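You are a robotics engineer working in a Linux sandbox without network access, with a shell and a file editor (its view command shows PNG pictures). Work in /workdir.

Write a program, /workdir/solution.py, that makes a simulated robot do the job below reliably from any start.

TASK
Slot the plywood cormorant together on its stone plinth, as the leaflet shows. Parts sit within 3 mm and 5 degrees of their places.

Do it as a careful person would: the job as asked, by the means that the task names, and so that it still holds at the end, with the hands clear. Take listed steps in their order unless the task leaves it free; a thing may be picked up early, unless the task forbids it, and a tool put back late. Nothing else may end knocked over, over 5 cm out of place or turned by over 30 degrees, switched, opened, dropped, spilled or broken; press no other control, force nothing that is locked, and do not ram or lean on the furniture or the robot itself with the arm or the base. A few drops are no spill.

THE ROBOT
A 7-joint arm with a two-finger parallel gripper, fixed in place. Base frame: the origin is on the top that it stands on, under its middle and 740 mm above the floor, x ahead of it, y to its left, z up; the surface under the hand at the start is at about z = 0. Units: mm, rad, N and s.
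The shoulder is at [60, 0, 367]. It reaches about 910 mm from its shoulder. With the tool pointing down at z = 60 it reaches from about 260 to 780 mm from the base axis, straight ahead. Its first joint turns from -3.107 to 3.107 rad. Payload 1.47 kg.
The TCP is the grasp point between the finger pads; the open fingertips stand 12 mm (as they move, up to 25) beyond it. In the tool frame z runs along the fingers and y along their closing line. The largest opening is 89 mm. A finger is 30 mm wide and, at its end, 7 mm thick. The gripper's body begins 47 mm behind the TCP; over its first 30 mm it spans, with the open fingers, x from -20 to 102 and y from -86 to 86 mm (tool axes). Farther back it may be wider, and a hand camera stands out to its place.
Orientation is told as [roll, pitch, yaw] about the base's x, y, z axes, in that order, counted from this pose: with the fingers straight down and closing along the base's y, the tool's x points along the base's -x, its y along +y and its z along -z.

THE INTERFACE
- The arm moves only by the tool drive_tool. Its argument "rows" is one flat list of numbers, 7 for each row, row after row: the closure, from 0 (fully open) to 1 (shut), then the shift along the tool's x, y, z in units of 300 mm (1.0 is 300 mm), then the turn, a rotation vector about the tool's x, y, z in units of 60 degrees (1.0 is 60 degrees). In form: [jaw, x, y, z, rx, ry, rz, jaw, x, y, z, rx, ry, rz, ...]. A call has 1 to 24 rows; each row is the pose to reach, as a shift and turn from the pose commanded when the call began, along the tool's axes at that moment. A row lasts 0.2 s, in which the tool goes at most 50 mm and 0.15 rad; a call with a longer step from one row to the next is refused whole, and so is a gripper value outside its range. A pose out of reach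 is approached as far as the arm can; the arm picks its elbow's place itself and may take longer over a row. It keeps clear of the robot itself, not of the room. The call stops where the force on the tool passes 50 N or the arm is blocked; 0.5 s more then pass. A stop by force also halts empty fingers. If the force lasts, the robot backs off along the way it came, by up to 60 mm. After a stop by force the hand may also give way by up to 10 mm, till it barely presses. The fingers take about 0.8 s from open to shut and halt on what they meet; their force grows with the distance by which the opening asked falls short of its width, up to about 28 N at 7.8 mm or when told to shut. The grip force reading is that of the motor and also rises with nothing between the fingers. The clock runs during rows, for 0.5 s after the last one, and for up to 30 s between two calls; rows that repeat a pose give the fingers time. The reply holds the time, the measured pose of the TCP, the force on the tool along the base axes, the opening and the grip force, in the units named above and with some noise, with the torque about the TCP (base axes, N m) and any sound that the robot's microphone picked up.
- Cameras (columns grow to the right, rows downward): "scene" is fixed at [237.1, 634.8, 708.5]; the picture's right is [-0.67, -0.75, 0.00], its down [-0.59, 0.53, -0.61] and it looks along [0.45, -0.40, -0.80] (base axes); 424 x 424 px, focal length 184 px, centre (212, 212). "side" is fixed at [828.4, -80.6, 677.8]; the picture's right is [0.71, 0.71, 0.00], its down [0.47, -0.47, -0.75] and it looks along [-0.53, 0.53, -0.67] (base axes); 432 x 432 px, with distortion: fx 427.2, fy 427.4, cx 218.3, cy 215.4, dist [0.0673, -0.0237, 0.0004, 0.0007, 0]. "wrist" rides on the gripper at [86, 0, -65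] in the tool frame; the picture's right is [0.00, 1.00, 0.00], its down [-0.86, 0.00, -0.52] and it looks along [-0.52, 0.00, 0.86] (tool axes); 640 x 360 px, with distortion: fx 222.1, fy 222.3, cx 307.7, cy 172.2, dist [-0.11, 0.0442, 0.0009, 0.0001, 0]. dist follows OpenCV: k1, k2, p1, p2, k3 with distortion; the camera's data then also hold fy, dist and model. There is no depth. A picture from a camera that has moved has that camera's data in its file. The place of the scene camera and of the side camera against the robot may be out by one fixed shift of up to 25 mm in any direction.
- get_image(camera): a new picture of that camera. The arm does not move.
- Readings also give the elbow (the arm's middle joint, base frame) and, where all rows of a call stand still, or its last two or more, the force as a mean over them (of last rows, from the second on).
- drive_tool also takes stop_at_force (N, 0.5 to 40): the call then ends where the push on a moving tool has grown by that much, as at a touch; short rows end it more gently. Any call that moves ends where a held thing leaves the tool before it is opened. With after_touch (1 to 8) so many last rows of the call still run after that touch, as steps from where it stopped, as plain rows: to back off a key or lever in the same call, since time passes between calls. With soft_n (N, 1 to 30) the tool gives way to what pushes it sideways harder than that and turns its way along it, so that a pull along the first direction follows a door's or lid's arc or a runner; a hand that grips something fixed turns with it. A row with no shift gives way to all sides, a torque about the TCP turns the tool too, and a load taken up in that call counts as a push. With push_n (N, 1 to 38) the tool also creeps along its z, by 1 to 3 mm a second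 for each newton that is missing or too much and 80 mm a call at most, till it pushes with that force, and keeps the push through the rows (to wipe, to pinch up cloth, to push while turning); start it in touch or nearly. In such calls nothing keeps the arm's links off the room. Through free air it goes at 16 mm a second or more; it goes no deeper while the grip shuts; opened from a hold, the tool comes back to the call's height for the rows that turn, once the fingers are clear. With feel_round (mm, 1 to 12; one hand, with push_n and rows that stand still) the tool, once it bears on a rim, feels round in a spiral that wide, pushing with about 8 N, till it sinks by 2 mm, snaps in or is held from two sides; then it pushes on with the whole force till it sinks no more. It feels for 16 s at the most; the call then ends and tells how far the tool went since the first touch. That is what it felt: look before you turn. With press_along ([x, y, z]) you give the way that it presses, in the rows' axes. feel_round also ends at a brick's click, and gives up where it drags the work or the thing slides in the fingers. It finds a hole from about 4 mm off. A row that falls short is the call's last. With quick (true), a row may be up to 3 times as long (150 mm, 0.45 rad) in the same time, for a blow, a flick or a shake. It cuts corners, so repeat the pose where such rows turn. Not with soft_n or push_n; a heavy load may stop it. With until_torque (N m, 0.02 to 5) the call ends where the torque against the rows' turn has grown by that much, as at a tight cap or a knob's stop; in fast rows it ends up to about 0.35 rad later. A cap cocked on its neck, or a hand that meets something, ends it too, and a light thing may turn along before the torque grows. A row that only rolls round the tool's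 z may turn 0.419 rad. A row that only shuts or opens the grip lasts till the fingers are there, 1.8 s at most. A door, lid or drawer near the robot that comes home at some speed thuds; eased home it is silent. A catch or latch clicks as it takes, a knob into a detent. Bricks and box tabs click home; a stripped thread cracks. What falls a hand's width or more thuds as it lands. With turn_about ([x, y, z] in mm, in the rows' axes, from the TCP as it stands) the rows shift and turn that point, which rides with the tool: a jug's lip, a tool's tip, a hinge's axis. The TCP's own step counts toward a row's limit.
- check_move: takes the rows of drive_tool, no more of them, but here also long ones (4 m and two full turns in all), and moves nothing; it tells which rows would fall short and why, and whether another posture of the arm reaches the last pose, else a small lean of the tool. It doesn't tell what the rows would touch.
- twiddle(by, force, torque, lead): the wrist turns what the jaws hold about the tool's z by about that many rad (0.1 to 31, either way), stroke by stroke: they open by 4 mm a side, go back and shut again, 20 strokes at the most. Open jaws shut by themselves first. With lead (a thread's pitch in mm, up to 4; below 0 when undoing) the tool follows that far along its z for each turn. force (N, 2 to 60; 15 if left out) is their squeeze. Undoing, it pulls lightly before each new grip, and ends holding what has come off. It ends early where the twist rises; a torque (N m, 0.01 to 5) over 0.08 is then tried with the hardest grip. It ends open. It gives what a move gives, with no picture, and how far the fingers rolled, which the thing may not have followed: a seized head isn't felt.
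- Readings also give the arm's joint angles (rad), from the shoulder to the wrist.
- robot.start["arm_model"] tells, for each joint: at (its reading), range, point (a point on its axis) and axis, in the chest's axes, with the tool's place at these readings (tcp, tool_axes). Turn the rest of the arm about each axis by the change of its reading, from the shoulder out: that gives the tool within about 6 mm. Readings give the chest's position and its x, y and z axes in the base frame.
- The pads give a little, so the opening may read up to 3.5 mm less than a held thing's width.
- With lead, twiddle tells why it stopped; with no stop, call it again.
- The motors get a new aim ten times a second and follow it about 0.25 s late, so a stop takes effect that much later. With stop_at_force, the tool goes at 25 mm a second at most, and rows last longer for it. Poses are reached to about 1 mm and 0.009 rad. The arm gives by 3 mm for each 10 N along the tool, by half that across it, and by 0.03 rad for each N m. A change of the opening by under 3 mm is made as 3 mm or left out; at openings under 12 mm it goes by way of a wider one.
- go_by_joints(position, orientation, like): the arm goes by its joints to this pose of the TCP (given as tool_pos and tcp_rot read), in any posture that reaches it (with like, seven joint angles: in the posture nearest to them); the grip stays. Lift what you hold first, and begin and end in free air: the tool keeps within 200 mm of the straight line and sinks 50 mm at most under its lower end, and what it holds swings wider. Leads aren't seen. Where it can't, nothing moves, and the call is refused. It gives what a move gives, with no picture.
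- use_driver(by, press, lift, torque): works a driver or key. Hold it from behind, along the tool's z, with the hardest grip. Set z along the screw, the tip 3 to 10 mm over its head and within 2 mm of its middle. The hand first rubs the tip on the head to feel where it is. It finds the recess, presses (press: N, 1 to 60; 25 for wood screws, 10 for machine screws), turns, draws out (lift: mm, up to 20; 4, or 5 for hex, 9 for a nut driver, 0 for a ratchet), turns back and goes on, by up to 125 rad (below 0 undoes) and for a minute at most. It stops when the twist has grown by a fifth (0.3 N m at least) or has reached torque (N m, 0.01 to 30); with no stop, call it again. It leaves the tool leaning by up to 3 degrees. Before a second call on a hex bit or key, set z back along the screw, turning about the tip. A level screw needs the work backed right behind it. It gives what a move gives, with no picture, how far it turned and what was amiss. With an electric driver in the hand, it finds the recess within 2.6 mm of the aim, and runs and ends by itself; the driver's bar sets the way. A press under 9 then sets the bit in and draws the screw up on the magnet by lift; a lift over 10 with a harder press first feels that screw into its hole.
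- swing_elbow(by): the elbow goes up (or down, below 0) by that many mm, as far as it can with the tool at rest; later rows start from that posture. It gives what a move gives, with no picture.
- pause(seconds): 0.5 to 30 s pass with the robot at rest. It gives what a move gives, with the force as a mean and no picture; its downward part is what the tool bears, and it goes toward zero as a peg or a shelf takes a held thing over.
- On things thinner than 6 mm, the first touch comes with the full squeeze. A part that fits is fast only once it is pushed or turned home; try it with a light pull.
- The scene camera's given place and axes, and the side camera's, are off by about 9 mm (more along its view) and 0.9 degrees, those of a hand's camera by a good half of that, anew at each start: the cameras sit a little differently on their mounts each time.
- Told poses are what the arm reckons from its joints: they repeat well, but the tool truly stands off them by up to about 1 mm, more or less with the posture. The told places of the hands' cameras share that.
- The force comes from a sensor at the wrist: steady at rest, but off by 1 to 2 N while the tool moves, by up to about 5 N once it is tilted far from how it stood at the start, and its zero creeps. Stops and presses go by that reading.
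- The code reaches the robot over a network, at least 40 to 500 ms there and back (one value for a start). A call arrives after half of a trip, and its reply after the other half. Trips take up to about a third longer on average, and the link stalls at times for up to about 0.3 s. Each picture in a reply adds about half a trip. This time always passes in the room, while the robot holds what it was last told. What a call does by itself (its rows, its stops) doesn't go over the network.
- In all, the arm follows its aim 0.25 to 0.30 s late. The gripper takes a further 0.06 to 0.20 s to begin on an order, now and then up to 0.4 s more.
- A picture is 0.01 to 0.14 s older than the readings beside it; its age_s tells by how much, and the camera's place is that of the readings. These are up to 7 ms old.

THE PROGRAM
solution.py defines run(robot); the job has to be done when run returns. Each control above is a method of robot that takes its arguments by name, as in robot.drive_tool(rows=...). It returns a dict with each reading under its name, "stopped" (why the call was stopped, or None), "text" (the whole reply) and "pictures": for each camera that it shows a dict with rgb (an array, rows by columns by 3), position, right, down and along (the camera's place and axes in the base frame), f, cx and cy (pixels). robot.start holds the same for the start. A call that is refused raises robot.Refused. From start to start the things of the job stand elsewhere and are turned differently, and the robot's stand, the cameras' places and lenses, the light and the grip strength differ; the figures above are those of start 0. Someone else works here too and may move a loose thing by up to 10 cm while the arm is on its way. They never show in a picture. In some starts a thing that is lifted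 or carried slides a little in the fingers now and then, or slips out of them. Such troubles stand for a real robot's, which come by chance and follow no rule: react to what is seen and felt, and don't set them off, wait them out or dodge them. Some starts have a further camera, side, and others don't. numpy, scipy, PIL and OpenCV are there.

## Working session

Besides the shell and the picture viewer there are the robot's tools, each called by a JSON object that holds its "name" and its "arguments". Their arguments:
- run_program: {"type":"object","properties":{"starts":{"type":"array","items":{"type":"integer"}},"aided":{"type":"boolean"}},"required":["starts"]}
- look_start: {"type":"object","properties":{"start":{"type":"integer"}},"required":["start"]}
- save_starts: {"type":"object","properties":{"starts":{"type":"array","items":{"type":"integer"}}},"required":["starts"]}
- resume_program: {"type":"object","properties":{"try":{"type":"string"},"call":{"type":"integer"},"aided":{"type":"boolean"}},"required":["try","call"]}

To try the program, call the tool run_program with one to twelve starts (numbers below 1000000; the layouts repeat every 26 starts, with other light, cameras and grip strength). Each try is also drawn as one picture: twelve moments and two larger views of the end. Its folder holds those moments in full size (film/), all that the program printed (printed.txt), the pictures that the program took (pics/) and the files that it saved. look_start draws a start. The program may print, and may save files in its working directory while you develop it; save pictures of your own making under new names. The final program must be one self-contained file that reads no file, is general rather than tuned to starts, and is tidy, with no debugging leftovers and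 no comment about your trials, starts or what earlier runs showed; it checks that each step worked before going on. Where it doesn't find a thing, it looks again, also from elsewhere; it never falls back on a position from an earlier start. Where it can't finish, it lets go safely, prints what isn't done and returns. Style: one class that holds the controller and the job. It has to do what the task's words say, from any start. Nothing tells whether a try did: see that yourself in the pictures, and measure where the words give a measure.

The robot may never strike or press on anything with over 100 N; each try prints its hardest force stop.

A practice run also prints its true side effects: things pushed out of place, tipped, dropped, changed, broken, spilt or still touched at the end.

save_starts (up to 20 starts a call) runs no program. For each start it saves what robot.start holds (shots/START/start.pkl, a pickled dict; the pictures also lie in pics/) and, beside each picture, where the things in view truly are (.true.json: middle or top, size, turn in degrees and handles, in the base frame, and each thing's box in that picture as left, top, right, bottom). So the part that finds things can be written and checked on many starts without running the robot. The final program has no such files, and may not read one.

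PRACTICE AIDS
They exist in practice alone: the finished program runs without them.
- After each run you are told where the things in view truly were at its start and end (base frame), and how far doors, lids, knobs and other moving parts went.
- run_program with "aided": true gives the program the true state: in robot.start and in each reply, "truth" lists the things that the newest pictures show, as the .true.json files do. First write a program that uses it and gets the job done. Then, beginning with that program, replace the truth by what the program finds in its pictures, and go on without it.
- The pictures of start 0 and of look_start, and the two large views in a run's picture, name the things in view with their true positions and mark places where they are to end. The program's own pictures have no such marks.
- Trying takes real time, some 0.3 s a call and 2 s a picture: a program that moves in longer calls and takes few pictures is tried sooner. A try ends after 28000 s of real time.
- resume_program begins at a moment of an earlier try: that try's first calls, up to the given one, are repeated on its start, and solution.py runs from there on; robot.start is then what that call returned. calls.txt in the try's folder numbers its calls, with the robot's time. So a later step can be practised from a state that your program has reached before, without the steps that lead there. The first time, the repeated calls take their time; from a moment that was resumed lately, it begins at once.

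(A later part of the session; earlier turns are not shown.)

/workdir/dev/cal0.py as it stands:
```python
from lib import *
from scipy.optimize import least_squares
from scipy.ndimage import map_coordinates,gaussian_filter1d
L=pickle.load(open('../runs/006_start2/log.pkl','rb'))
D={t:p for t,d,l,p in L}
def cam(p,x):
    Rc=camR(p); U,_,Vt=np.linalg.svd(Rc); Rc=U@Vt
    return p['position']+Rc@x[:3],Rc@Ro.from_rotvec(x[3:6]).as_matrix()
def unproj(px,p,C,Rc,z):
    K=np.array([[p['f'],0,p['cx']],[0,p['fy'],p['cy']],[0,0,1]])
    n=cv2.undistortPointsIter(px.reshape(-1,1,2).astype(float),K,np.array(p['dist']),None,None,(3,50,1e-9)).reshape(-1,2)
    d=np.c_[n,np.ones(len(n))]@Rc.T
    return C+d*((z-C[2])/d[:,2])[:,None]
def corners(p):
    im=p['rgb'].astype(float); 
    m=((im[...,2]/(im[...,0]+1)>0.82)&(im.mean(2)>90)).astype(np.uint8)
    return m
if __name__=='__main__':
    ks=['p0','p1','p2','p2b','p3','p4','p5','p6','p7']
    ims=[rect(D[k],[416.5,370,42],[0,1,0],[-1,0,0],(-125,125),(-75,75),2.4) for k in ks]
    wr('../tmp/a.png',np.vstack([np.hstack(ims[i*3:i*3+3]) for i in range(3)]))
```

```bash
cd /workdir && cat dev/lib.py dev/cal1.py; cat runs/009_start10/printed.txt | cut -c1-220
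```

```text
import pickle,numpy as np,cv2
from scipy.spatial.transform import Rotation as Ro
np.set_printoptions(precision=3,suppress=True,linewidth=200)
R0=np.diag([-1.,1,-1])
def camR(p): return np.array([p['right'],p['down'],p['along']]).T
def proj(P,p,C=None,Rc=None):
    C=p['position'] if C is None else C; Rc=camR(p) if Rc is None else Rc
    q=(np.asarray(P)-C)@Rc
    x=q[...,0]/q[...,2]; y=q[...,1]/q[...,2]
    k1,k2,p1,p2,k3=p.get('dist',[0]*5)
    r2=x*x+y*y; g=1+r2*(k1+r2*(k2+r2*k3))
    return np.stack([p['f']*(x*g+2*p1*x*y+p2*(r2+2*x*x))+p['cx'],p.get('fy',p['f'])*(y*g+p1*(r2+2*y*y)+2*p2*x*y)+p['cy']],-1)
def rect(p,o,a,b,ra,rb,s,C=None,Rc=None):
    A,B=np.meshgrid(np.arange(ra[0],ra[1],1/s),np.arange(rb[1],rb[0],-1/s))
    P=np.asarray(o)+A[...,None]*np.asarray(a)+B[...,None]*np.asarray(b)
    m=proj(P,p,C,Rc).astype(np.float32)
    return cv2.remap(p['rgb'],m[...,0],m[...,1],cv2.INTER_CUBIC)
def wr(n,im): cv2.imwrite(n,im[...,::-1] if im.ndim==3 else im)
def sheet(run,tags,out='../tmp/a.png',cols=3,g=.7,crop=None,s=1):
    import glob
    L=pickle.load(open(glob.glob(f'../runs/{run}_*')[0]+'/log.pkl','rb')); D={l[0]:l[-1] for l in L}
    ims=[]
    for t in tags:
        im=(255*(D[t]['rgb']/255.)**g).astype(np.uint8)
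        if im.shape[1]==640: im=im[::-1,::-1]
        else: im=cv2.resize(im[100:343],(640,360),interpolation=cv2.INTER_CUBIC)
        if crop: im=im[crop[1]:crop[3],crop[0]:crop[2]]
        im=cv2.resize(im,None,fx=s,fy=s,interpolation=cv2.INTER_CUBIC); cv2.putText(im,t,(2,14),0,.5,(255,255,0),1); ims.append(im)
    while len(ims)%cols: ims.append(ims[0]*0)
    wr(out,np.vstack([np.hstack(ims[i:i+cols]) for i in range(0,len(ims),cols)]))
from cal0 import *
ks=['p0','p1','p2','p2b','p3','p4','p5','p6','p7']
def model(g):
    a,b=g[0]/2,g[1]/2
    P=[];N=[]
    for t in np.linspace(-.93,.93,40):
        P+= [[t*a,b,0],[t*a,-b,0]]; N+=[[0,1,0],[0,-1,0]]
    for t in np.linspace(-.9,.9,20):
        P+= [[a,t*b,0],[-a,t*b,0]]; N+=[[1,0,0],[-1,0,0]]
    return np.array(P),np.array(N,float)
def world(x,P): return P@Ro.from_euler('z',x[9]).as_matrix().T+x[6:9]
def meas(p,x,rng):
    C,Rc=cam(p,x); P,N=model(x[10:12]); Pw=world(x,P); Nw=world(x,P+N)-Pw
    a=proj(Pw,p,C,Rc); T=np.cross([0,0,1],Nw); t=proj(Pw+T,p,C,Rc)-a; t/=np.linalg.norm(t,axis=1)[:,None]
    n=np.c_[t[:,1],-t[:,0]]; n*=np.sign(((proj(Pw+Nw,p,C,Rc)-a)*n).sum(1))[:,None]
    s=np.arange(-rng-2,rng+2.01,.25)
    im=p['rgb'].astype(float); 
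    f=im[...,2]
    pr=0
    for k in (-1,0,1):
        q=a[:,None]+k*t[:,None]+s[None,:,None]*n[:,None]
        pr=pr+map_coordinates(f,[q[...,1],q[...,0]],order=1,mode='nearest')/3
    g=-gaussian_filter1d(pr,2.5,axis=1,order=1)*4
    i=g[:,8:-8].argmax(1)+8; r=np.arange(len(i))
    off=(g[r,i-1]-g[r,i+1])/(2*(g[r,i-1]-2*g[r,i]+g[r,i+1])-1e-9)
    d=s[i]+.25*np.clip(off,-1,1)
    vis=((C-Pw)*Nw).sum(1)<0
    ok=(g[r,i]>8)&(pr[r,np.minimum(i+8,len(s)-1)]>30)&vis&(a[:,0]>3)&(a[:,0]<636)&(a[:,1]>3)&(a[:,1]<356)
    return np.nonzero(ok)[0],(a+d[:,None]*n)[ok],n[ok]
x=np.array([0,0,0,0,0,0,416.5,370,42,np.pi/2,200,103,0,1.])
def fit(x,free,ks):
  for rng in (8,4,2,1.5):
    M={k:meas(D[k],x,rng) for k in ks}
    def res(y,split=False):
        z=x.copy(); z[free]=y; out=[]
        for k in ks:
            i,m,n=M[k]; p=dict(D[k]); p['f']*=z[13]; p['fy']*=z[13]; C,Rc=cam(p,z)
            out.append(((proj(world(z,model(z[10:12])[0][i]),p,C,Rc)-m)*n).sum(1)+z[12])
        return out if split else np.concatenate(out)
    s=least_squares(res,x[free],loss='soft_l1',f_scale=.3,x_scale='jac'); x=x.copy(); x[free]=s.x
  print(x,[ (len(r),round(float(np.median(np.abs(r))),2)) for r in res(s.x,True)])
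  return x
if __name__=='__main__':
    x=fit(x,list(range(10)),ks)
    x1=fit(x,list(range(10))+[12],ks)
    fit(x,list(range(13)),ks)
    fit(x,list(range(14)),ks)
    np.save('x2.npy',x1)
    for k in ks: fit(x1,[6,7,8,9],[k])
plan wave cost 1.2 gap 11.3 reach 616 j7 2.54 [ 0.14  0.   -0.99] [-0.99  0.   -0.14]
   grip t 26.5 [440.1, 606.7, 60.1] F [-0.9, 0.1, 0.2] M [-0.03, -0.01, 0.05] w 6.0 20.9 J7 2.313  
   wave grip off [ 0. -0. -0.] yaw 0.0 tilt 1 [150.0, 6.0, 36.0] w 6.0
   wave lift off [-0.8  -0.34  0.4 ] yaw 0.0 tilt 0 [150.0, 6.0, 36.0] w 6.0
   hover t 33.1 [402.2, 367.0, 95.9] F [-0.2, 0.1, 0.0] M [-0.01, -0.03, 0.0] w 6.0 20.9 J7 1.833  
   wave hover off [-0.3  -0.84  0.2 ] yaw 0.0 tilt 0 [150.0, 6.0, 36.0] w 6.0
   insert -0.5 t 35.0 [402.1, 367.5, 79.6] F [-0.5, -0.5, 2.5] M [0.03, 0.06, 0.05] w 6.0 20.8 J7 1.798  
   wave seat off [-0.86  0.06  0.5 ] yaw 0.0 tilt 0 [150.0, 6.0, 36.0] w 6.0
   wave open off [-0.76 -0.04  1.39] yaw 0.0 tilt 0 [150.0, 6.0, 36.0] w 16.0
plan body cost 1.1 gap 43.0 reach 418 j7 2.82 [ 0.  0. -1.] [-1.  0.  0.]
   grip t 48.2 [215.2, 465.1, 116.6] F [-0.2, -0.1, 0.1] M [0.02, 0.0, 0.01] w 6.0 21.0 J7 2.567  
   body grip off [-0.75 -0.   -0.15] yaw 0.0 tilt 0 [253.0, 6.0, 166.0] w 6.0
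   body lift off [-0.55 -0.9   0.65] yaw 0.0 tilt 0 [253.0, 6.0, 166.0] w 6.0
   hover t 53.8 [360.4, 375.3, 153.0] F [0.2, 0.2, -0.6] M [-0.05, 0.02, 0.0] w 6.0 20.8 J7 2.217  
   body hover off [ 0.05 -0.8   0.45] yaw 0.0 tilt 0 [253.0, 6.0, 166.0] w 6.0
   insert 0.0 t 56.3 [360.6, 375.2, 128.6] F [-0.7, -0.7, 3.6] M [-0.06, 0.06, 0.01] w 6.0 20.3 J7 2.178  
   body seat off [ 0.15  0.4  -0.15] yaw 0.0 tilt 0 [253.0, 6.0, 166.0] w 6.0
   body open off [0.15 0.1  1.85] yaw 0.0 tilt 0 [253.0, 6.0, 166.0] w 16.0
plan white cost 11.7 gap 2.4 reach 503 j7 2.31 [ 0.28 -0.   -0.96] [ 0.96 -0.    0.28]
   grip t 73.2 [439.9, 43.1, 53.5] F [0.5, -0.1, -0.2] M [0.02, -0.03, 0.0] w 6.0 20.3 J7 -0.859  
   white grip off [ 0.   -0.    0.39] yaw 0.0 tilt 1 [46.0, 6.0, 43.0] w 6.0
   white lift off [ 0.24  0.8  -0.05] yaw -0.0 tilt 1 [46.0, 6.0, 43.0] w 6.0
   hover t 81.6 [386.7, 415.2, 175.6] F [0.1, 0.1, -0.2] M [-0.01, 0.01, 0.01] w 6.0 20.5 J7 -1.778  
   white hover off [0.74 0.27 0.21] yaw 0.1 tilt 1 [46.0, 6.0, 43.0] w 6.0
   insert 0.9 t 86.1 [387.8, 417.4, 122.9] F [0.5, 0.9, 5.6] M [-0.03, 0.12, -0.02] w 6.0 20.4 J7 -1.775  
   white seat off [ 0.82  0.55 -0.12] yaw 0.1 tilt 2 [46.0, 6.0, 43.0] w 6.0
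   white open off [0.62 2.35 0.78] yaw 0.1 tilt 0 [46.0, 6.0, 43.0] w 16.0
plan yellow cost 11.6 gap 2.7 reach 465 j7 2.32 [ 0.17 -0.   -0.98] [ 0.98 -0.    0.17]
   grip t 101.9 [290.2, 150.4, 58.4] F [0.0, -0.1, 0.1] M [0.02, 0.0, 0.02] w 6.0 20.1 J7 -0.024  
   yellow grip off [-0.   -0.   -0.08] yaw 0.0 tilt 0 [60.0, 6.0, 52.0] w 6.0
   yellow lift off [-0.2  0.2 -0.4] yaw 0.0 tilt 0 [60.0, 6.0, 52.0] w 6.0
   hover t 109.3 [384.5, 389.5, 180.0] F [0.0, 0.3, -0.2] M [-0.04, 0.0, 0.02] w 6.0 20.8 J7 -1.742  
   yellow hover off [-0.06  0.34 -2.63] yaw 0.2 tilt 5 [60.0, 6.0, 52.0] w 6.0
   insert 12.8 t 113.7 [387.8, 389.9, 135.2] F [2.5, 0.3, -0.3] M [-0.03, -0.18, 0.01] w 6.0 20.6 J7 -1.719 stopped in row 19: the force on the tool 
   insert 9.9 t 115.3 [389.4, 390.4, 132.3] F [2.2, -0.4, 0.7] M [-0.07, -0.13, 0.02] w 6.0 20.2 J7 -1.717 stopped in row 5: the force on the tool  
   insert 6.8 t 116.8 [391.1, 391.9, 129.2] F [3.1, -2.4, 13.7] M [-0.22, 0.12, 0.07] w 6.0 21.9 J7 -1.721  
   yellow seat off [-3.44 -0.19 11.27] yaw 0.2 tilt 27 [60.0, 6.0, 52.0] w 6.0
   yellow open off [ 0.08  2.67 13.02] yaw 0.2 tilt 18 [60.0, 6.0, 52.0] w 16.0
plan orange cost 11.4 gap 2.7 reach 446 j7 2.36 [ 0.17 -0.   -0.98] [ 0.98 -0.    0.17]
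   grip t 133.8 [364.7, 45.3, 59.8] F [0.8, 0.0, 0.2] M [-0.02, 0.04, 0.02] w 6.0 21.1 J7 -0.651  
   orange grip off [-0.    1.   -0.07] yaw 0.0 tilt 0 [66.0, 6.0, 56.0] w 6.0
   orange lift off [ 0.2   0.35 -0.37] yaw -0.0 tilt 0 [66.0, 6.0, 56.0] w 6.0
   hover t 143.4 [384.8, 361.3, 182.5] F [-0.2, 0.1, -0.2] M [-0.02, -0.04, 0.01] w 6.0 20.5 J7 -1.796  
   orange hover off [ 0.12  0.57 -0.74] yaw -0.1 tilt 0 [66.0, 6.0, 56.0] w 6.0
   insert 1.8 t 148.3 [385.5, 362.3, 123.6] F [0.1, -2.3, 8.1] M [-0.06, 0.16, 0.05] w 6.0 21.0 J7 -1.765  
   insert 1.7 t 149.1 [385.3, 362.4, 123.5] F [0.4, -2.0, 9.1] M [-0.03, 0.15, 0.04] w 6.0 21.2 J7 -1.763  
   insert 1.7 t 149.9 [385.3, 362.5, 123.5] F [0.3, -2.2, 8.6] M [0.04, 0.14, 0.02] w 6.0 20.7 J7 -1.763  
   orange seat off [-0.4   0.82  0.23] yaw -0.1 tilt 2 [66.0, 6.0, 56.0] w 6.0
   orange open off [0.54 0.67 0.18] yaw -0.1 tilt 0 [66.0, 6.0, 56.0] w 16.0
plan red cost 11.6 gap 2.7 reach 427 j7 2.40 [ 0.17 -0.   -0.98] [ 0.98 -0.    0.17]
   grip t 165.2 [364.5, 149.8, 57.2] F [0.7, -0.3, 0.1] M [0.02, 0.04, 0.01] w 6.0 20.3 J7 -0.506  
   red grip off [-0.    1.   -0.07] yaw 0.0 tilt 0 [60.0, 6.0, 50.0] w 6.0
   red lift off [0.2  1.1  0.13] yaw 0.0 tilt 0 [60.0, 6.0, 50.0] w 6.0
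   hover t 172.6 [385.0, 334.5, 179.0] F [-0.1, -0.2, -0.1] M [0.03, -0.03, -0.01] w 6.0 20.3 J7 -1.854  
   red hover off [0.84 1.02 0.18] yaw 0.1 tilt 0 [60.0, 6.0, 50.0] w 6.0
   insert 1.4 t 177.3 [386.3, 334.9, 123.6] F [0.0, -2.8, 8.5] M [-0.06, 0.19, 0.06] w 6.0 19.8 J7 -1.817  
   red seat off [1.08 0.35 0.5 ] yaw -0.0 tilt 1 [60.0, 6.0, 50.0] w 6.0
   red open off [1.92 0.35 0.45] yaw -0.0 tilt 1 [60.0, 6.0, 50.0] w 16.0
plan brown cost 11.9 gap 2.4 reach 432 j7 2.46 [ 0.28 -0.   -0.96] [ 0.96 -0.    0.28]
   grip t 192.0 [440.3, 148.4, 53.5] F [0.2, -0.4, -0.1] M [0.07, 0.03, 0.02] w 6.0 20.3 J7 -0.857  
   brown grip off [ 0.   -0.    0.39] yaw 0.0 tilt 0 [42.0, 6.0, 37.0] w 6.0
   brown lift off [-0.2   0.24  0.29] yaw -0.0 tilt 0 [42.0, 6.0, 37.0] w 6.0
   hover t 199.4 [386.8, 307.9, 175.3] F [0.4, -0.2, 0.0] M [0.01, 0.05, 0.0] w 6.0 20.2 J7 -1.941  
   brown hover off [ 0.2  -0.35  0.59] yaw 0.1 tilt 0 [42.0, 6.0, 37.0] w 6.0
   insert 11.2 t 203.5 [390.9, 308.3, 136.2] F [0.6, 0.6, -1.0] M [0.02, 0.04, -0.03] w 6.0 20.4 J7 -1.923 stopped in row 17: the force on the tool 
   insert 4.5 t 205.4 [392.5, 308.2, 129.5] F [0.8, -0.4, 0.4] M [-0.04, -0.02, 0.01] w 6.0 20.7 J7 -1.927 stopped in row 5: the force on the tool  
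   insert 3.1 t 206.6 [392.6, 307.9, 128.1] F [1.5, -4.8, 11.1] M [-0.05, 0.28, 0.11] w 6.0 20.5 J7 -1.932  
   brown seat off [-0.09  0.47  7.63] yaw 0.8 tilt 22 [42.0, 6.0, 37.0] w 6.0
   brown open off [ 7.88 -0.45 -1.58] yaw -0.2 tilt 1 [42.0, 6.0, 37.0] w 16.0
plan tail cost 5.3 gap 6.7 reach 433 j7 1.30 [ 0.41  0.   -0.91] [-0.91  0.   -0.41]
   grip t 227.6 [289.6, 61.6, 74.0] F [0.2, -0.2, 0.1] M [0.04, 0.04, 0.02] w 6.0 20.3 J7 1.201  
   tail grip off [-0.  1. -0.] yaw 0.0 tilt 0 [54.0, 6.0, 52.0] w 6.0
   tail lift off [-0.01  0.26  0.65] yaw -0.5 tilt 0 [54.0, 6.0, 52.0] w 6.0
   hover t 235.1 [368.4, 278.9, 180.7] F [0.4, 0.0, -0.1] M [-0.02, 0.04, 0.01] w 6.0 20.4 J7 0.241  
   tail hover off [0.11 1.28 0.33] yaw -0.1 tilt 0 [54.0, 6.0, 52.0] w 6.0
   insert -0.6 t 238.2 [369.1, 277.5, 146.4] F [0.3, -3.0, 3.7] M [-0.02, 0.09, 0.0] w 6.0 20.5 J7 0.18  
   tail seat off [0.77 0.77 0.62] yaw -0.2 tilt 0 [54.0, 6.0, 52.0] w 6.0
   tail open off [ 1.8  -0.49  1.73] yaw -0.2 tilt 1 [54.0, 6.0, 52.0] w 16.0
plan wing1 cost 0.9 gap 21.9 reach 571 j7 2.78 [ 0.  0. -1.] [-1.  0.  0.]
   grip t 251.2 [290.4, 604.1, 92.8] F [0.4, -0.5, 0.3] M [0.09, 0.06, 0.01] w 6.0 20.5 J7 2.377  
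   wing1 grip off [ 0. -1.  0.] yaw 0.0 tilt 0 [104.0, 6.0, 92.0] w 6.0
   wing1 lift off [ 0.3  -1.27 -0.2 ] yaw 0.0 tilt 0 [104.0, 6.0, 92.0] w 6.0
   hover t 257.2 [342.2, 344.1, 216.5] F [0.7, -0.6, -0.2] M [0.1, 0.11, 0.01] w 6.0 20.3 J7 2.203  
   wing1 hover off [ 0.  -0.2  0.3] yaw 0.0 tilt 0 [104.0, 6.0, 92.0] w 6.0
   insert 18.9 t 260.0 [344.4, 344.7, 195.7] F [0.0, -0.6, 2.0] M [0.02, 0.06, -0.01] w 6.0 20.2 J7 2.142 stopped in row 11: the force on the tool 
   insert 18.2 t 261.3 [343.0, 344.1, 195.0] F [0.2, -1.2, 1.0] M [0.06, 0.08, 0.0] w 6.0 20.5 J7 2.145 stopped in row 4: the force on the tool  
   insert 16.9 t 262.8 [343.6, 344.2, 193.7] F [0.5, -1.3, -0.2] M [0.02, 0.06, -0.01] w 6.0 20.8 J7 2.143 stopped in row 4: the force on the tool  
   wing1 seat off [-0.16 -0.8   3.08] yaw 0.0 tilt 2 [104.0, 6.0, 92.0] w 6.0
   wing1 open off [-0.37  1.15  2.18] yaw 0.1 tilt 4 [104.0, 6.0, 92.0] w 16.0
plan wing2 cost 4.1 gap 9.2 reach 593 j7 0.75 [ 0.  0. -1.] [ 1. -0.  0.]
   grip t 280.9 [364.7, 593.5, 92.5] F [-0.1, -0.5, 0.1] M [0.08, 0.02, 0.0] w 6.0 20.6 J7 -0.646  
   wing2 grip off [0. 0. 0.] yaw 0.0 tilt 0 [104.0, 6.0, 92.0] w 6.0
   wing2 lift off [ 0.7  0.8 -0.2] yaw 0.0 tilt 0 [104.0, 6.0, 92.0] w 6.0
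   hover t 288.1 [377.5, 343.7, 217.1] F [0.1, -0.4, 0.0] M [0.06, 0.01, -0.01] w 6.0 20.9 J7 -0.833  
   wing2 hover off [-0.2   0.87 -0.6 ] yaw 0.0 tilt 0 [104.0, 6.0, 92.0] w 6.0
   insert 14.9 t 291.4 [379.0, 343.8, 191.4] F [0.6, -0.6, 2.1] M [0.07, 0.06, -0.01] w 6.0 20.1 J7 -0.887 stopped in row 13: the force on the tool 
   insert 14.0 t 293.0 [378.7, 343.2, 190.5] F [0.9, -1.5, 2.2] M [0.1, 0.05, 0.0] w 6.0 20.6 J7 -0.88 stopped in row 5: the force on the tool  
   insert 11.4 t 294.7 [380.6, 343.2, 187.9] F [0.1, -0.4, -0.4] M [0.05, 0.04, 0.01] w 6.0 20.5 J7 -0.89 stopped in row 6: the force on the tool  
   wing2 seat off [0.2  0.94 0.57] yaw 0.2 tilt 1 [104.0, 6.0, 92.0] w 6.0
   wing2 open off [  0.05   3.03 -12.53] yaw 0.2 tilt 1 [104.0, 6.0, 92.0] w 16.0
```

```bash
cd /workdir && tail -n 22 runs/009_start7/printed.txt | cut -c1-200; tail -n 16 runs/009_start7/calls.txt | cut -c1-260; grep -h -E "hover off|lift off" runs/009_start1/printed.txt runs/009_start4/printed.txt | cut -c1-100
```

```text
   insert 2.9 t 42.8 [502.7, 359.9, 84.4] F [-3.7, -3.9, 10.2] M [-0.08, 0.24, -0.01] w 6.0 20.7 J7 1.176  
   insert 2.8 t 43.9 [502.7, 360.0, 84.3] F [-4.5, -3.9, 10.5] M [-0.03, 0.26, -0.09] w 6.4 20.4 J7 1.175  
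   wave seat off [ 0.82 -0.33  0.24] yaw -0.0 tilt 3 [150.0, 6.0, 36.0] w 6.4
   wave open off [ 0.97  0.2  -2.55] yaw -0.0 tilt 0 [150.0, 6.0, 36.0] w 15.9
plan body cost 0.3 gap 43.0 reach 477 j7 2.64 [ 0.  0. -1.] [-1.  0.  0.]
   grip t 61.0 [315.3, 464.6, 116.8] F [0.4, 0.1, -0.2] M [0.0, 0.07, 0.0] w 6.0 21.0 J7 2.244  
   body grip off [ 0.25 -0.   -0.15] yaw 0.0 tilt 0 [253.0, 6.0, 166.0] w 6.0
   body lift off [-0.23 -0.9   0.25] yaw -0.0 tilt 0 [253.0, 6.0, 166.0] w 6.0
   hover t 68.8 [460.2, 374.4, 152.5] F [0.2, -0.2, -0.9] M [0.03, 0.05, 0.0] w 6.0 20.5 J7 1.957  
   body hover off [-0.53 -0.1   0.15] yaw -0.0 tilt 0 [253.0, 6.0, 166.0] w 6.0
   insert -0.1 t 71.9 [460.6, 374.9, 128.7] F [-1.0, -0.6, 3.4] M [-0.02, 0.1, 0.02] w 6.0 20.8 J7 1.934  
   body seat off [-0.03 -0.74 -0.05] yaw -0.1 tilt 0 [253.0, 6.0, 166.0] w 6.0
   body open off [0.03 0.16 0.05] yaw -0.1 tilt 0 [253.0, 6.0, 166.0] w 15.9
plan white cost 11.8 gap 2.4 reach 576 j7 2.43 [ 0.28 -0.   -0.96] [ 0.96 -0.    0.28]
   grip t 94.4 [540.2, 43.1, 53.0] F [-0.6, -0.3, 0.4] M [0.02, 0.08, 0.02] w 6.0 20.1 J7 -2.34  
   white grip off [ 0.   -1.   -0.61] yaw 0.0 tilt 0 [46.0, 6.0, 43.0] w 6.0
   white lift off [-0.2  -0.27  0.19] yaw 0.0 tilt 0 [46.0, 6.0, 43.0] w 6.0
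STOP stopped in row 12: the held thing left the tool; the commanded pose is now the measured one
SHORT 185.7291307253659 [0.834, 0.356, -0.483, 1.838, 0.436, 1.164, -2.281]
   hover t 103.5 [487.0, 416.2, 174.5] F [0.2, 0.0, 0.1] M [0.01, 0.04, 0.0] w 0.0 16.8 J7 -2.62  
   white hover off [ -79.87  241.   -124.5 ] yaw 89.9 tilt 6 [42.0, 6.0, 37.0] w 0.0
LOST
51 87.9 s drive_tool
52 89.2 s drive_tool
53 91.6 s drive_tool
54 93.1 s drive_tool
55 94.4 s drive_tool
56 94.7 s get_image
57 96.9 s drive_tool
58 100.0 s drive_tool
59 102.3 s drive_tool
60 103.5 s drive_tool
61 103.9 s get_image
62 104.4 s get_image
63 109.9 s drive_tool
64 114.7 s drive_tool
65 115.0 s get_image
66 115.5 s get_image
   wave lift off [ 0.3  -0.16  0.2 ] yaw 0.0 tilt 0 [150.0, 6.0, 36.0] w 6.0
   wave hover off [0.3  0.14 0.1 ] yaw 0.0 tilt 0 [150.0, 6.0, 36.0] w 6.0
   body lift off [0.01 0.46 0.65] yaw -0.1 tilt 0 [253.0, 6.0, 166.0] w 6.0
   body hover off [-0.21 -0.19  0.65] yaw -0.2 tilt 0 [253.0, 6.0, 166.0] w 6.0
   white lift off [-0.2   0.3  -0.71] yaw 0.0 tilt 0 [46.0, 6.0, 43.0] w 6.0
   white hover off [-0.1   0.76 -3.01] yaw -0.3 tilt 5 [46.0, 6.0, 43.0] w 6.0
   yellow lift off [ 0.06 -0.4  -0.23] yaw -0.0 tilt 0 [60.0, 6.0, 52.0] w 6.0
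   yellow hover off [-0.04  0.13 -0.35] yaw -0.0 tilt 0 [60.0, 6.0, 52.0] w 6.0
   orange lift off [-0.64  0.05 -0.32] yaw 0.1 tilt 0 [66.0, 6.0, 56.0] w 6.0
   orange hover off [0.3  0.36 0.03] yaw -0.0 tilt 0 [66.0, 6.0, 56.0] w 6.0
   red lift off [-0.2  -0.3  -0.27] yaw 0.0 tilt 0 [60.0, 6.0, 50.0] w 6.0
   red hover off [ 0.44  0.18 -0.12] yaw -0.2 tilt 0 [60.0, 6.0, 50.0] w 6.0
   brown lift off [-0.6   0.3   0.49] yaw 0.0 tilt 1 [42.0, 6.0, 37.0] w 6.0
   brown hover off [-0.05  0.25 -0.17] yaw 0.1 tilt 0 [42.0, 6.0, 37.0] w 6.0
   tail lift off [ 0.04 -0.46  0.16] yaw 0.4 tilt 0 [54.0, 6.0, 52.0] w 6.0
   tail hover off [-0.27 -0.48  0.12] yaw 0.7 tilt 0 [54.0, 6.0, 52.0] w 6.0
   wing1 lift off [-0.5  0.7  0.2] yaw 0.0 tilt 0 [104.0, 6.0, 92.0] w 6.0
   wing1 hover off [-0.3  0.5  0.7] yaw 0.0 tilt 0 [104.0, 6.0, 92.0] w 6.0
   wing2 lift off [ 0.2 -0.2 -0.3] yaw 0.0 tilt 0 [104.0, 6.0, 92.0] w 6.0
   wing2 hover off [ 0.1  -0.57  0.31] yaw -0.1 tilt 0 [104.0, 6.0, 92.0] w 6.0
   wave lift off [ 0.21 -0.23  0.1 ] yaw 0.0 tilt 1 [150.0, 6.0, 36.0] w 5.9
   wave hover off [ 0.56 -0.39  0.4 ] yaw 0.0 tilt 1 [150.0, 6.0, 36.0] w 5.9
   body lift off [-0.27  0.18 -0.25] yaw -0.1 tilt 0 [253.0, 6.0, 166.0] w 5.9
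   body hover off [-0.27  0.46 -0.45] yaw 0.0 tilt 0 [253.0, 6.0, 166.0] w 5.9
   white lift off [ 0.19  0.18 -0.41] yaw 0.0 tilt 0 [46.0, 6.0, 43.0] w 5.9
   white hover off [ 0.15  0.54 -0.46] yaw 0.1 tilt 0 [46.0, 6.0, 43.0] w 5.9
   yellow lift off [-0.23 -0.13  0.12] yaw 0.0 tilt 0 [60.0, 6.0, 52.0] w 5.9
   yellow hover off [-0.25 -0.99  0.25] yaw -0.0 tilt 0 [60.0, 6.0, 52.0] w 5.9
   orange lift off [ 0.69 -0.17  0.03] yaw 0.1 tilt 1 [66.0, 6.0, 56.0] w 5.9
   orange hover off [ 0.36 -0.14 -1.42] yaw 0.1 tilt 3 [66.0, 6.0, 56.0] w 5.9
   red lift off [-0.09 -0.83 -0.34] yaw -0.4 tilt 1 [60.0, 6.0, 50.0] w 5.9
   red hover off [ 0.13 -0.1  -1.57] yaw 0.1 tilt 4 [60.0, 6.0, 50.0] w 5.9
   brown lift off [-0.69 -0.6   0.24] yaw 0.0 tilt 1 [42.0, 6.0, 37.0] w 5.9
   brown hover off [-0.04 -1.06  0.03] yaw 0.8 tilt 0 [42.0, 6.0, 37.0] w 5.9
   tail lift off [-0.09  0.05  0.4 ] yaw 0.0 tilt 0 [54.0, 6.0, 52.0] w 5.9
   tail hover off [0.41 0.43 0.15] yaw 0.0 tilt 0 [54.0, 6.0, 52.0] w 5.9
   wing1 lift off [-0.45 -0.2  -0.9 ] yaw 0.0 tilt 0 [104.0, 6.0, 92.0] w 5.9
   wing1 hover off [-0.16  0.23 -0.2 ] yaw 0.0 tilt 0 [104.0, 6.0, 92.0] w 5.9
   wing2 lift off [0.48 0.53 0.08] yaw -0.1 tilt 0 [104.0, 6.0, 92.0] w 5.9
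   wing2 hover off [-0.02  0.53  0.79] yaw -0.0 tilt 0 [104.0, 6.0, 92.0] w 5.9
```

View /workdir/runs/009_start7/film.png

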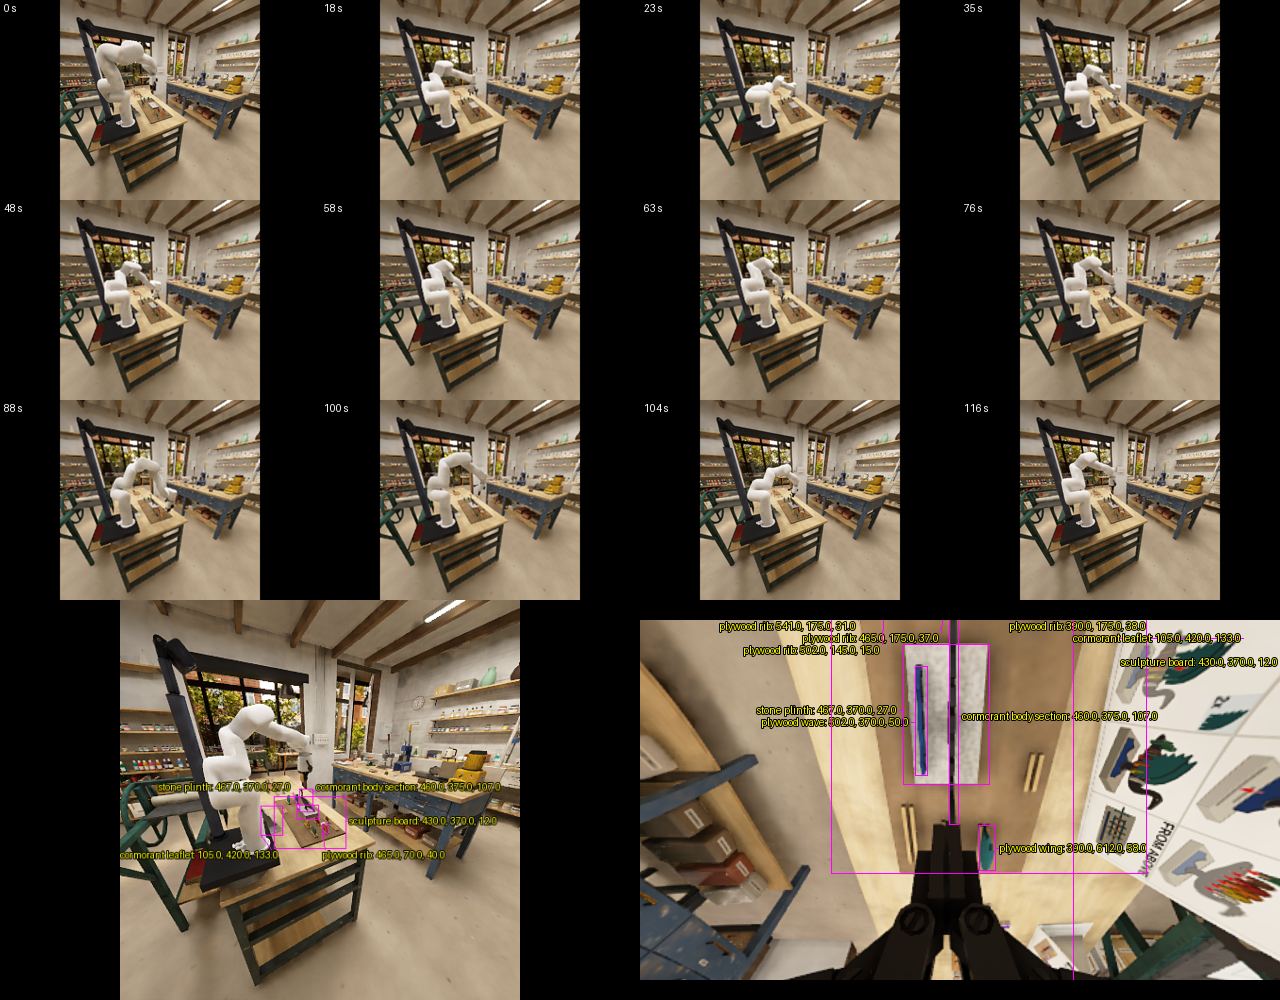

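```bash
cd /workdir && python - <<'E'
import pickle
s=pickle.load(open('shots/7/start.pkl','rb'))
print(s.keys())
import json
for t in json.load(open('shots/7/pics/000_scene.true.json'))[:30] if isinstance(json.load(open('shots/7/pics/000_scene.true.json')),list) else [json.load(open('shots/7/pics/000_scene.true.json'))]: print(str(t)[:250])
L=pickle.load(open('runs/009_start7/log.pkl','rb'))
for t in L[-1][1]: print(str(t)[:250])
E
```

```text
dict_keys(['stopped', 'text', 't', 'tool_pos', 'tcp_rot', 'ft_force', 'wrist_torque', 'width', 'finger_force', 'joint angles', 'elbow', 'chest position', 'chest axes', 'pictures', 'arm_model'])
{'time_s': 0.0, 'things': [{'name': 'cormorant body section', 'centre': [315.0, 465.0, 95.0], 'size': [253.0, 6.0, 166.0], 'yaw': 90.0, 'tilt': 0, 'foot_top_z': [12.0, 179.0], 'box': [169, 201, 179, 226]}, {'name': 'plywood rib', 'centre': [540.0, 17
{'name': 'cormorant body section', 'centre': [460.0, 375.0, 107.0], 'size': [253.0, 6.0, 166.0], 'yaw': 90.0, 'tilt': 0, 'foot_top_z': [24.0, 191.0]}
{'name': 'plywood rib', 'centre': [541.0, 175.0, 31.0], 'size': [42.0, 6.0, 37.0], 'yaw': 90.0, 'tilt': 6, 'foot_top_z': [12.0, 49.0]}
{'name': 'plywood rib', 'centre': [465.0, 175.0, 37.0], 'size': [60.0, 6.0, 50.0], 'yaw': 90.0, 'tilt': 0, 'foot_top_z': [12.0, 62.0]}
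{'name': 'plywood rib', 'centre': [465.0, 70.0, 40.0], 'size': [66.0, 6.0, 56.0], 'yaw': 90.0, 'tilt': 0, 'foot_top_z': [12.0, 68.0]}
{'name': 'plywood rib', 'centre': [390.0, 175.0, 38.0], 'size': [60.0, 6.0, 52.0], 'yaw': 90.0, 'tilt': 0, 'foot_top_z': [12.0, 64.0]}
{'name': 'plywood rib', 'centre': [502.0, 145.0, 15.0], 'size': [46.0, 6.0, 43.0], 'yaw': -72.0, 'tilt': 90, 'foot_top_z': [12.0, 18.0]}
{'name': 'plywood wing', 'centre': [465.0, 602.0, 58.0], 'size': [104.0, 6.0, 92.0], 'yaw': 90.0, 'tilt': 0, 'foot_top_z': [12.0, 104.0]}
{'name': 'plywood wing', 'centre': [390.0, 612.0, 58.0], 'size': [104.0, 6.0, 92.0], 'yaw': 90.0, 'tilt': 0, 'foot_top_z': [12.0, 104.0]}
{'name': 'plywood wave', 'centre': [502.0, 370.0, 50.0], 'size': [150.0, 6.0, 36.0], 'yaw': 90.0, 'tilt': 0, 'foot_top_z': [32.0, 68.0]}
{'name': 'stone plinth', 'centre': [467.0, 370.0, 27.0], 'size': [200.0, 103.0, 30.0], 'yaw': 90.0, 'tilt': 0, 'foot_top_z': [12.0, 42.0]}
{'name': 'sculpture board', 'centre': [430.0, 370.0, 12.0], 'size': [740.0, 300.0, 23.0], 'yaw': 90.0, 'tilt': 0, 'foot_top_z': [0.0, 23.0]}
{'name': 'cormorant leaflet', 'centre': [105.0, 420.0, 133.0], 'size': [420.0, 193.0, 265.0], 'yaw': 99.0, 'tilt': 0, 'foot_top_z': [0.0, 265.0]}
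```

```bash
cd /workdir && cat dev/faces.py dev/cal0.py; ls tmp dev; python - <<'E'
import pickle
L=pickle.load(open('runs/006_start2/log.pkl','rb')); print([l[0] for l in L])
L=pickle.load(open('runs/009_start4/log.pkl','rb')); print([l[0] for l in L])
E
```

```text
from cal0 import *
x=np.load('x2.npy')
u=np.array([np.cos(x[9]),np.sin(x[9]),0]); v=np.array([-u[1],u[0],0]); ez=np.array([0,0,1.])
O=x[6:9]+36.5*v-42*ez
def face(k,cu,cv_,ra,rb,s,grid=True):
    p=D[k]; C,Rc=cam(p,x)
    im=rect(p,O+cu*u+(cv_-3)*v+12*ez,u,ez,ra,rb,s,C,Rc)
    im=(255*(im/255.)**.65).astype(np.uint8)
    if grid:
        for a in range(int(np.ceil(ra[0]/10))*10,ra[1],10):
            X=int(round((a-ra[0])*s)); cv2.putText(im,str(a),(X-10,12),0,.4,(255,255,255),1)
            for b in range(int(np.ceil(rb[0]/10))*10,rb[1],10):
                Y=int(round((rb[1]-b)*s)); cv2.drawMarker(im,(X,Y),(0,255,255),0,5,1)
                if a==int(np.ceil(ra[0]/10))*10: cv2.putText(im,str(b),(0,Y),0,.4,(255,255,255),1)
    return im
if __name__=='__main__':
    ims=[face(n,a,b,(-40,40),(-4,64),8) for n,a,b in [('brown',-195,-110),('red',-195,-35),('yellow',-195,40),('tail',-300,40),('orange',-300,-35),('white',-300,-110)]]
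    wr('../tmp/a.png',np.vstack([np.hstack(ims[:3]),np.hstack(ims[3:])]))
    wr('../tmp/b.png',np.vstack([face('body0',95,115,(-135,135),(-4,172),7),face('body1',95,115,(-135,135),(30,110),7)]))
from lib import *
from scipy.optimize import least_squares
from scipy.ndimage import map_coordinates,gaussian_filter1d
L=pickle.load(open('../runs/006_start2/log.pkl','rb'))
D={t:p for t,d,l,p in L}
def cam(p,x):
    Rc=camR(p); U,_,Vt=np.linalg.svd(Rc); Rc=U@Vt
    return p['position']+Rc@x[:3],Rc@Ro.from_rotvec(x[3:6]).as_matrix()
def unproj(px,p,C,Rc,z):
    K=np.array([[p['f'],0,p['cx']],[0,p['fy'],p['cy']],[0,0,1]])
    n=cv2.undistortPointsIter(px.reshape(-1,1,2).astype(float),K,np.array(p['dist']),None,None,(3,50,1e-9)).reshape(-1,2)
    d=np.c_[n,np.ones(len(n))]@Rc.T
    return C+d*((z-C[2])/d[:,2])[:,None]
def corners(p):
    im=p['rgb'].astype(float); 
    m=((im[...,2]/(im[...,0]+1)>0.82)&(im.mean(2)>90)).astype(np.uint8)
    return m
if __name__=='__main__':
    ks=['p0','p1','p2','p2b','p3','p4','p5','p6','p7']
    ims=[rect(D[k],[416.5,370,42],[0,1,0],[-1,0,0],(-125,125),(-75,75),2.4) for k in ks]
    wr('../tmp/a.png',np.vstack([np.hstack(ims[i*3:i*3+3]) for i in range(3)]))
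dev:
base.py
cal0.py
cal1.py
e1.py
e2.py
e3.py
faces.py
lib.py
shapes.py
v1.py
x2.npy

tmp:
a.png
all_scene.png
all_side.png
all_wrist.png
b.png
s0_scene.png
s0_side.png
s0_wrist.png
tab.py
['p0', 'p1', 'p2', 'p2b', 'p3', 'p4', 'p5', 'body0', 'body1', 'body2', 'body3', 'wingA', 'wingB', 'wave', 'brown', 'red', 'yellow', 'tail', 'orange', 'white', 'p6', 'p7']
['cal180', 'cal90', 'cal0', 'cal270', 'wave_above', 'wave_grip', 'wave_hover', 'wave_after', 'body_above', 'body_grip', 'body_hover', 'body_after', 'white_above', 'white_grip', 'white_hover', 'white_after', 'yellow_above', 'yellow_grip', 'yellow_hover', 'yellow_after', 'orange_above', 'orange_grip', 'orange_hover', 'orange_after', 'red_above', 'red_grip', 'red_hover', 'red_after', 'brown_above', 'brown_grip', 'brown_hover', 'brown_after', 'tail_above', 'tail_grip', 'tail_hover', 'tail_after', 'wing1_above', 'wing1_grip', 'wing1_hover', 'wing1_after', 'wing2_above', 'wing2_grip', 'wing2_hover', 'wing2_after', 'end', 'end_side']
```

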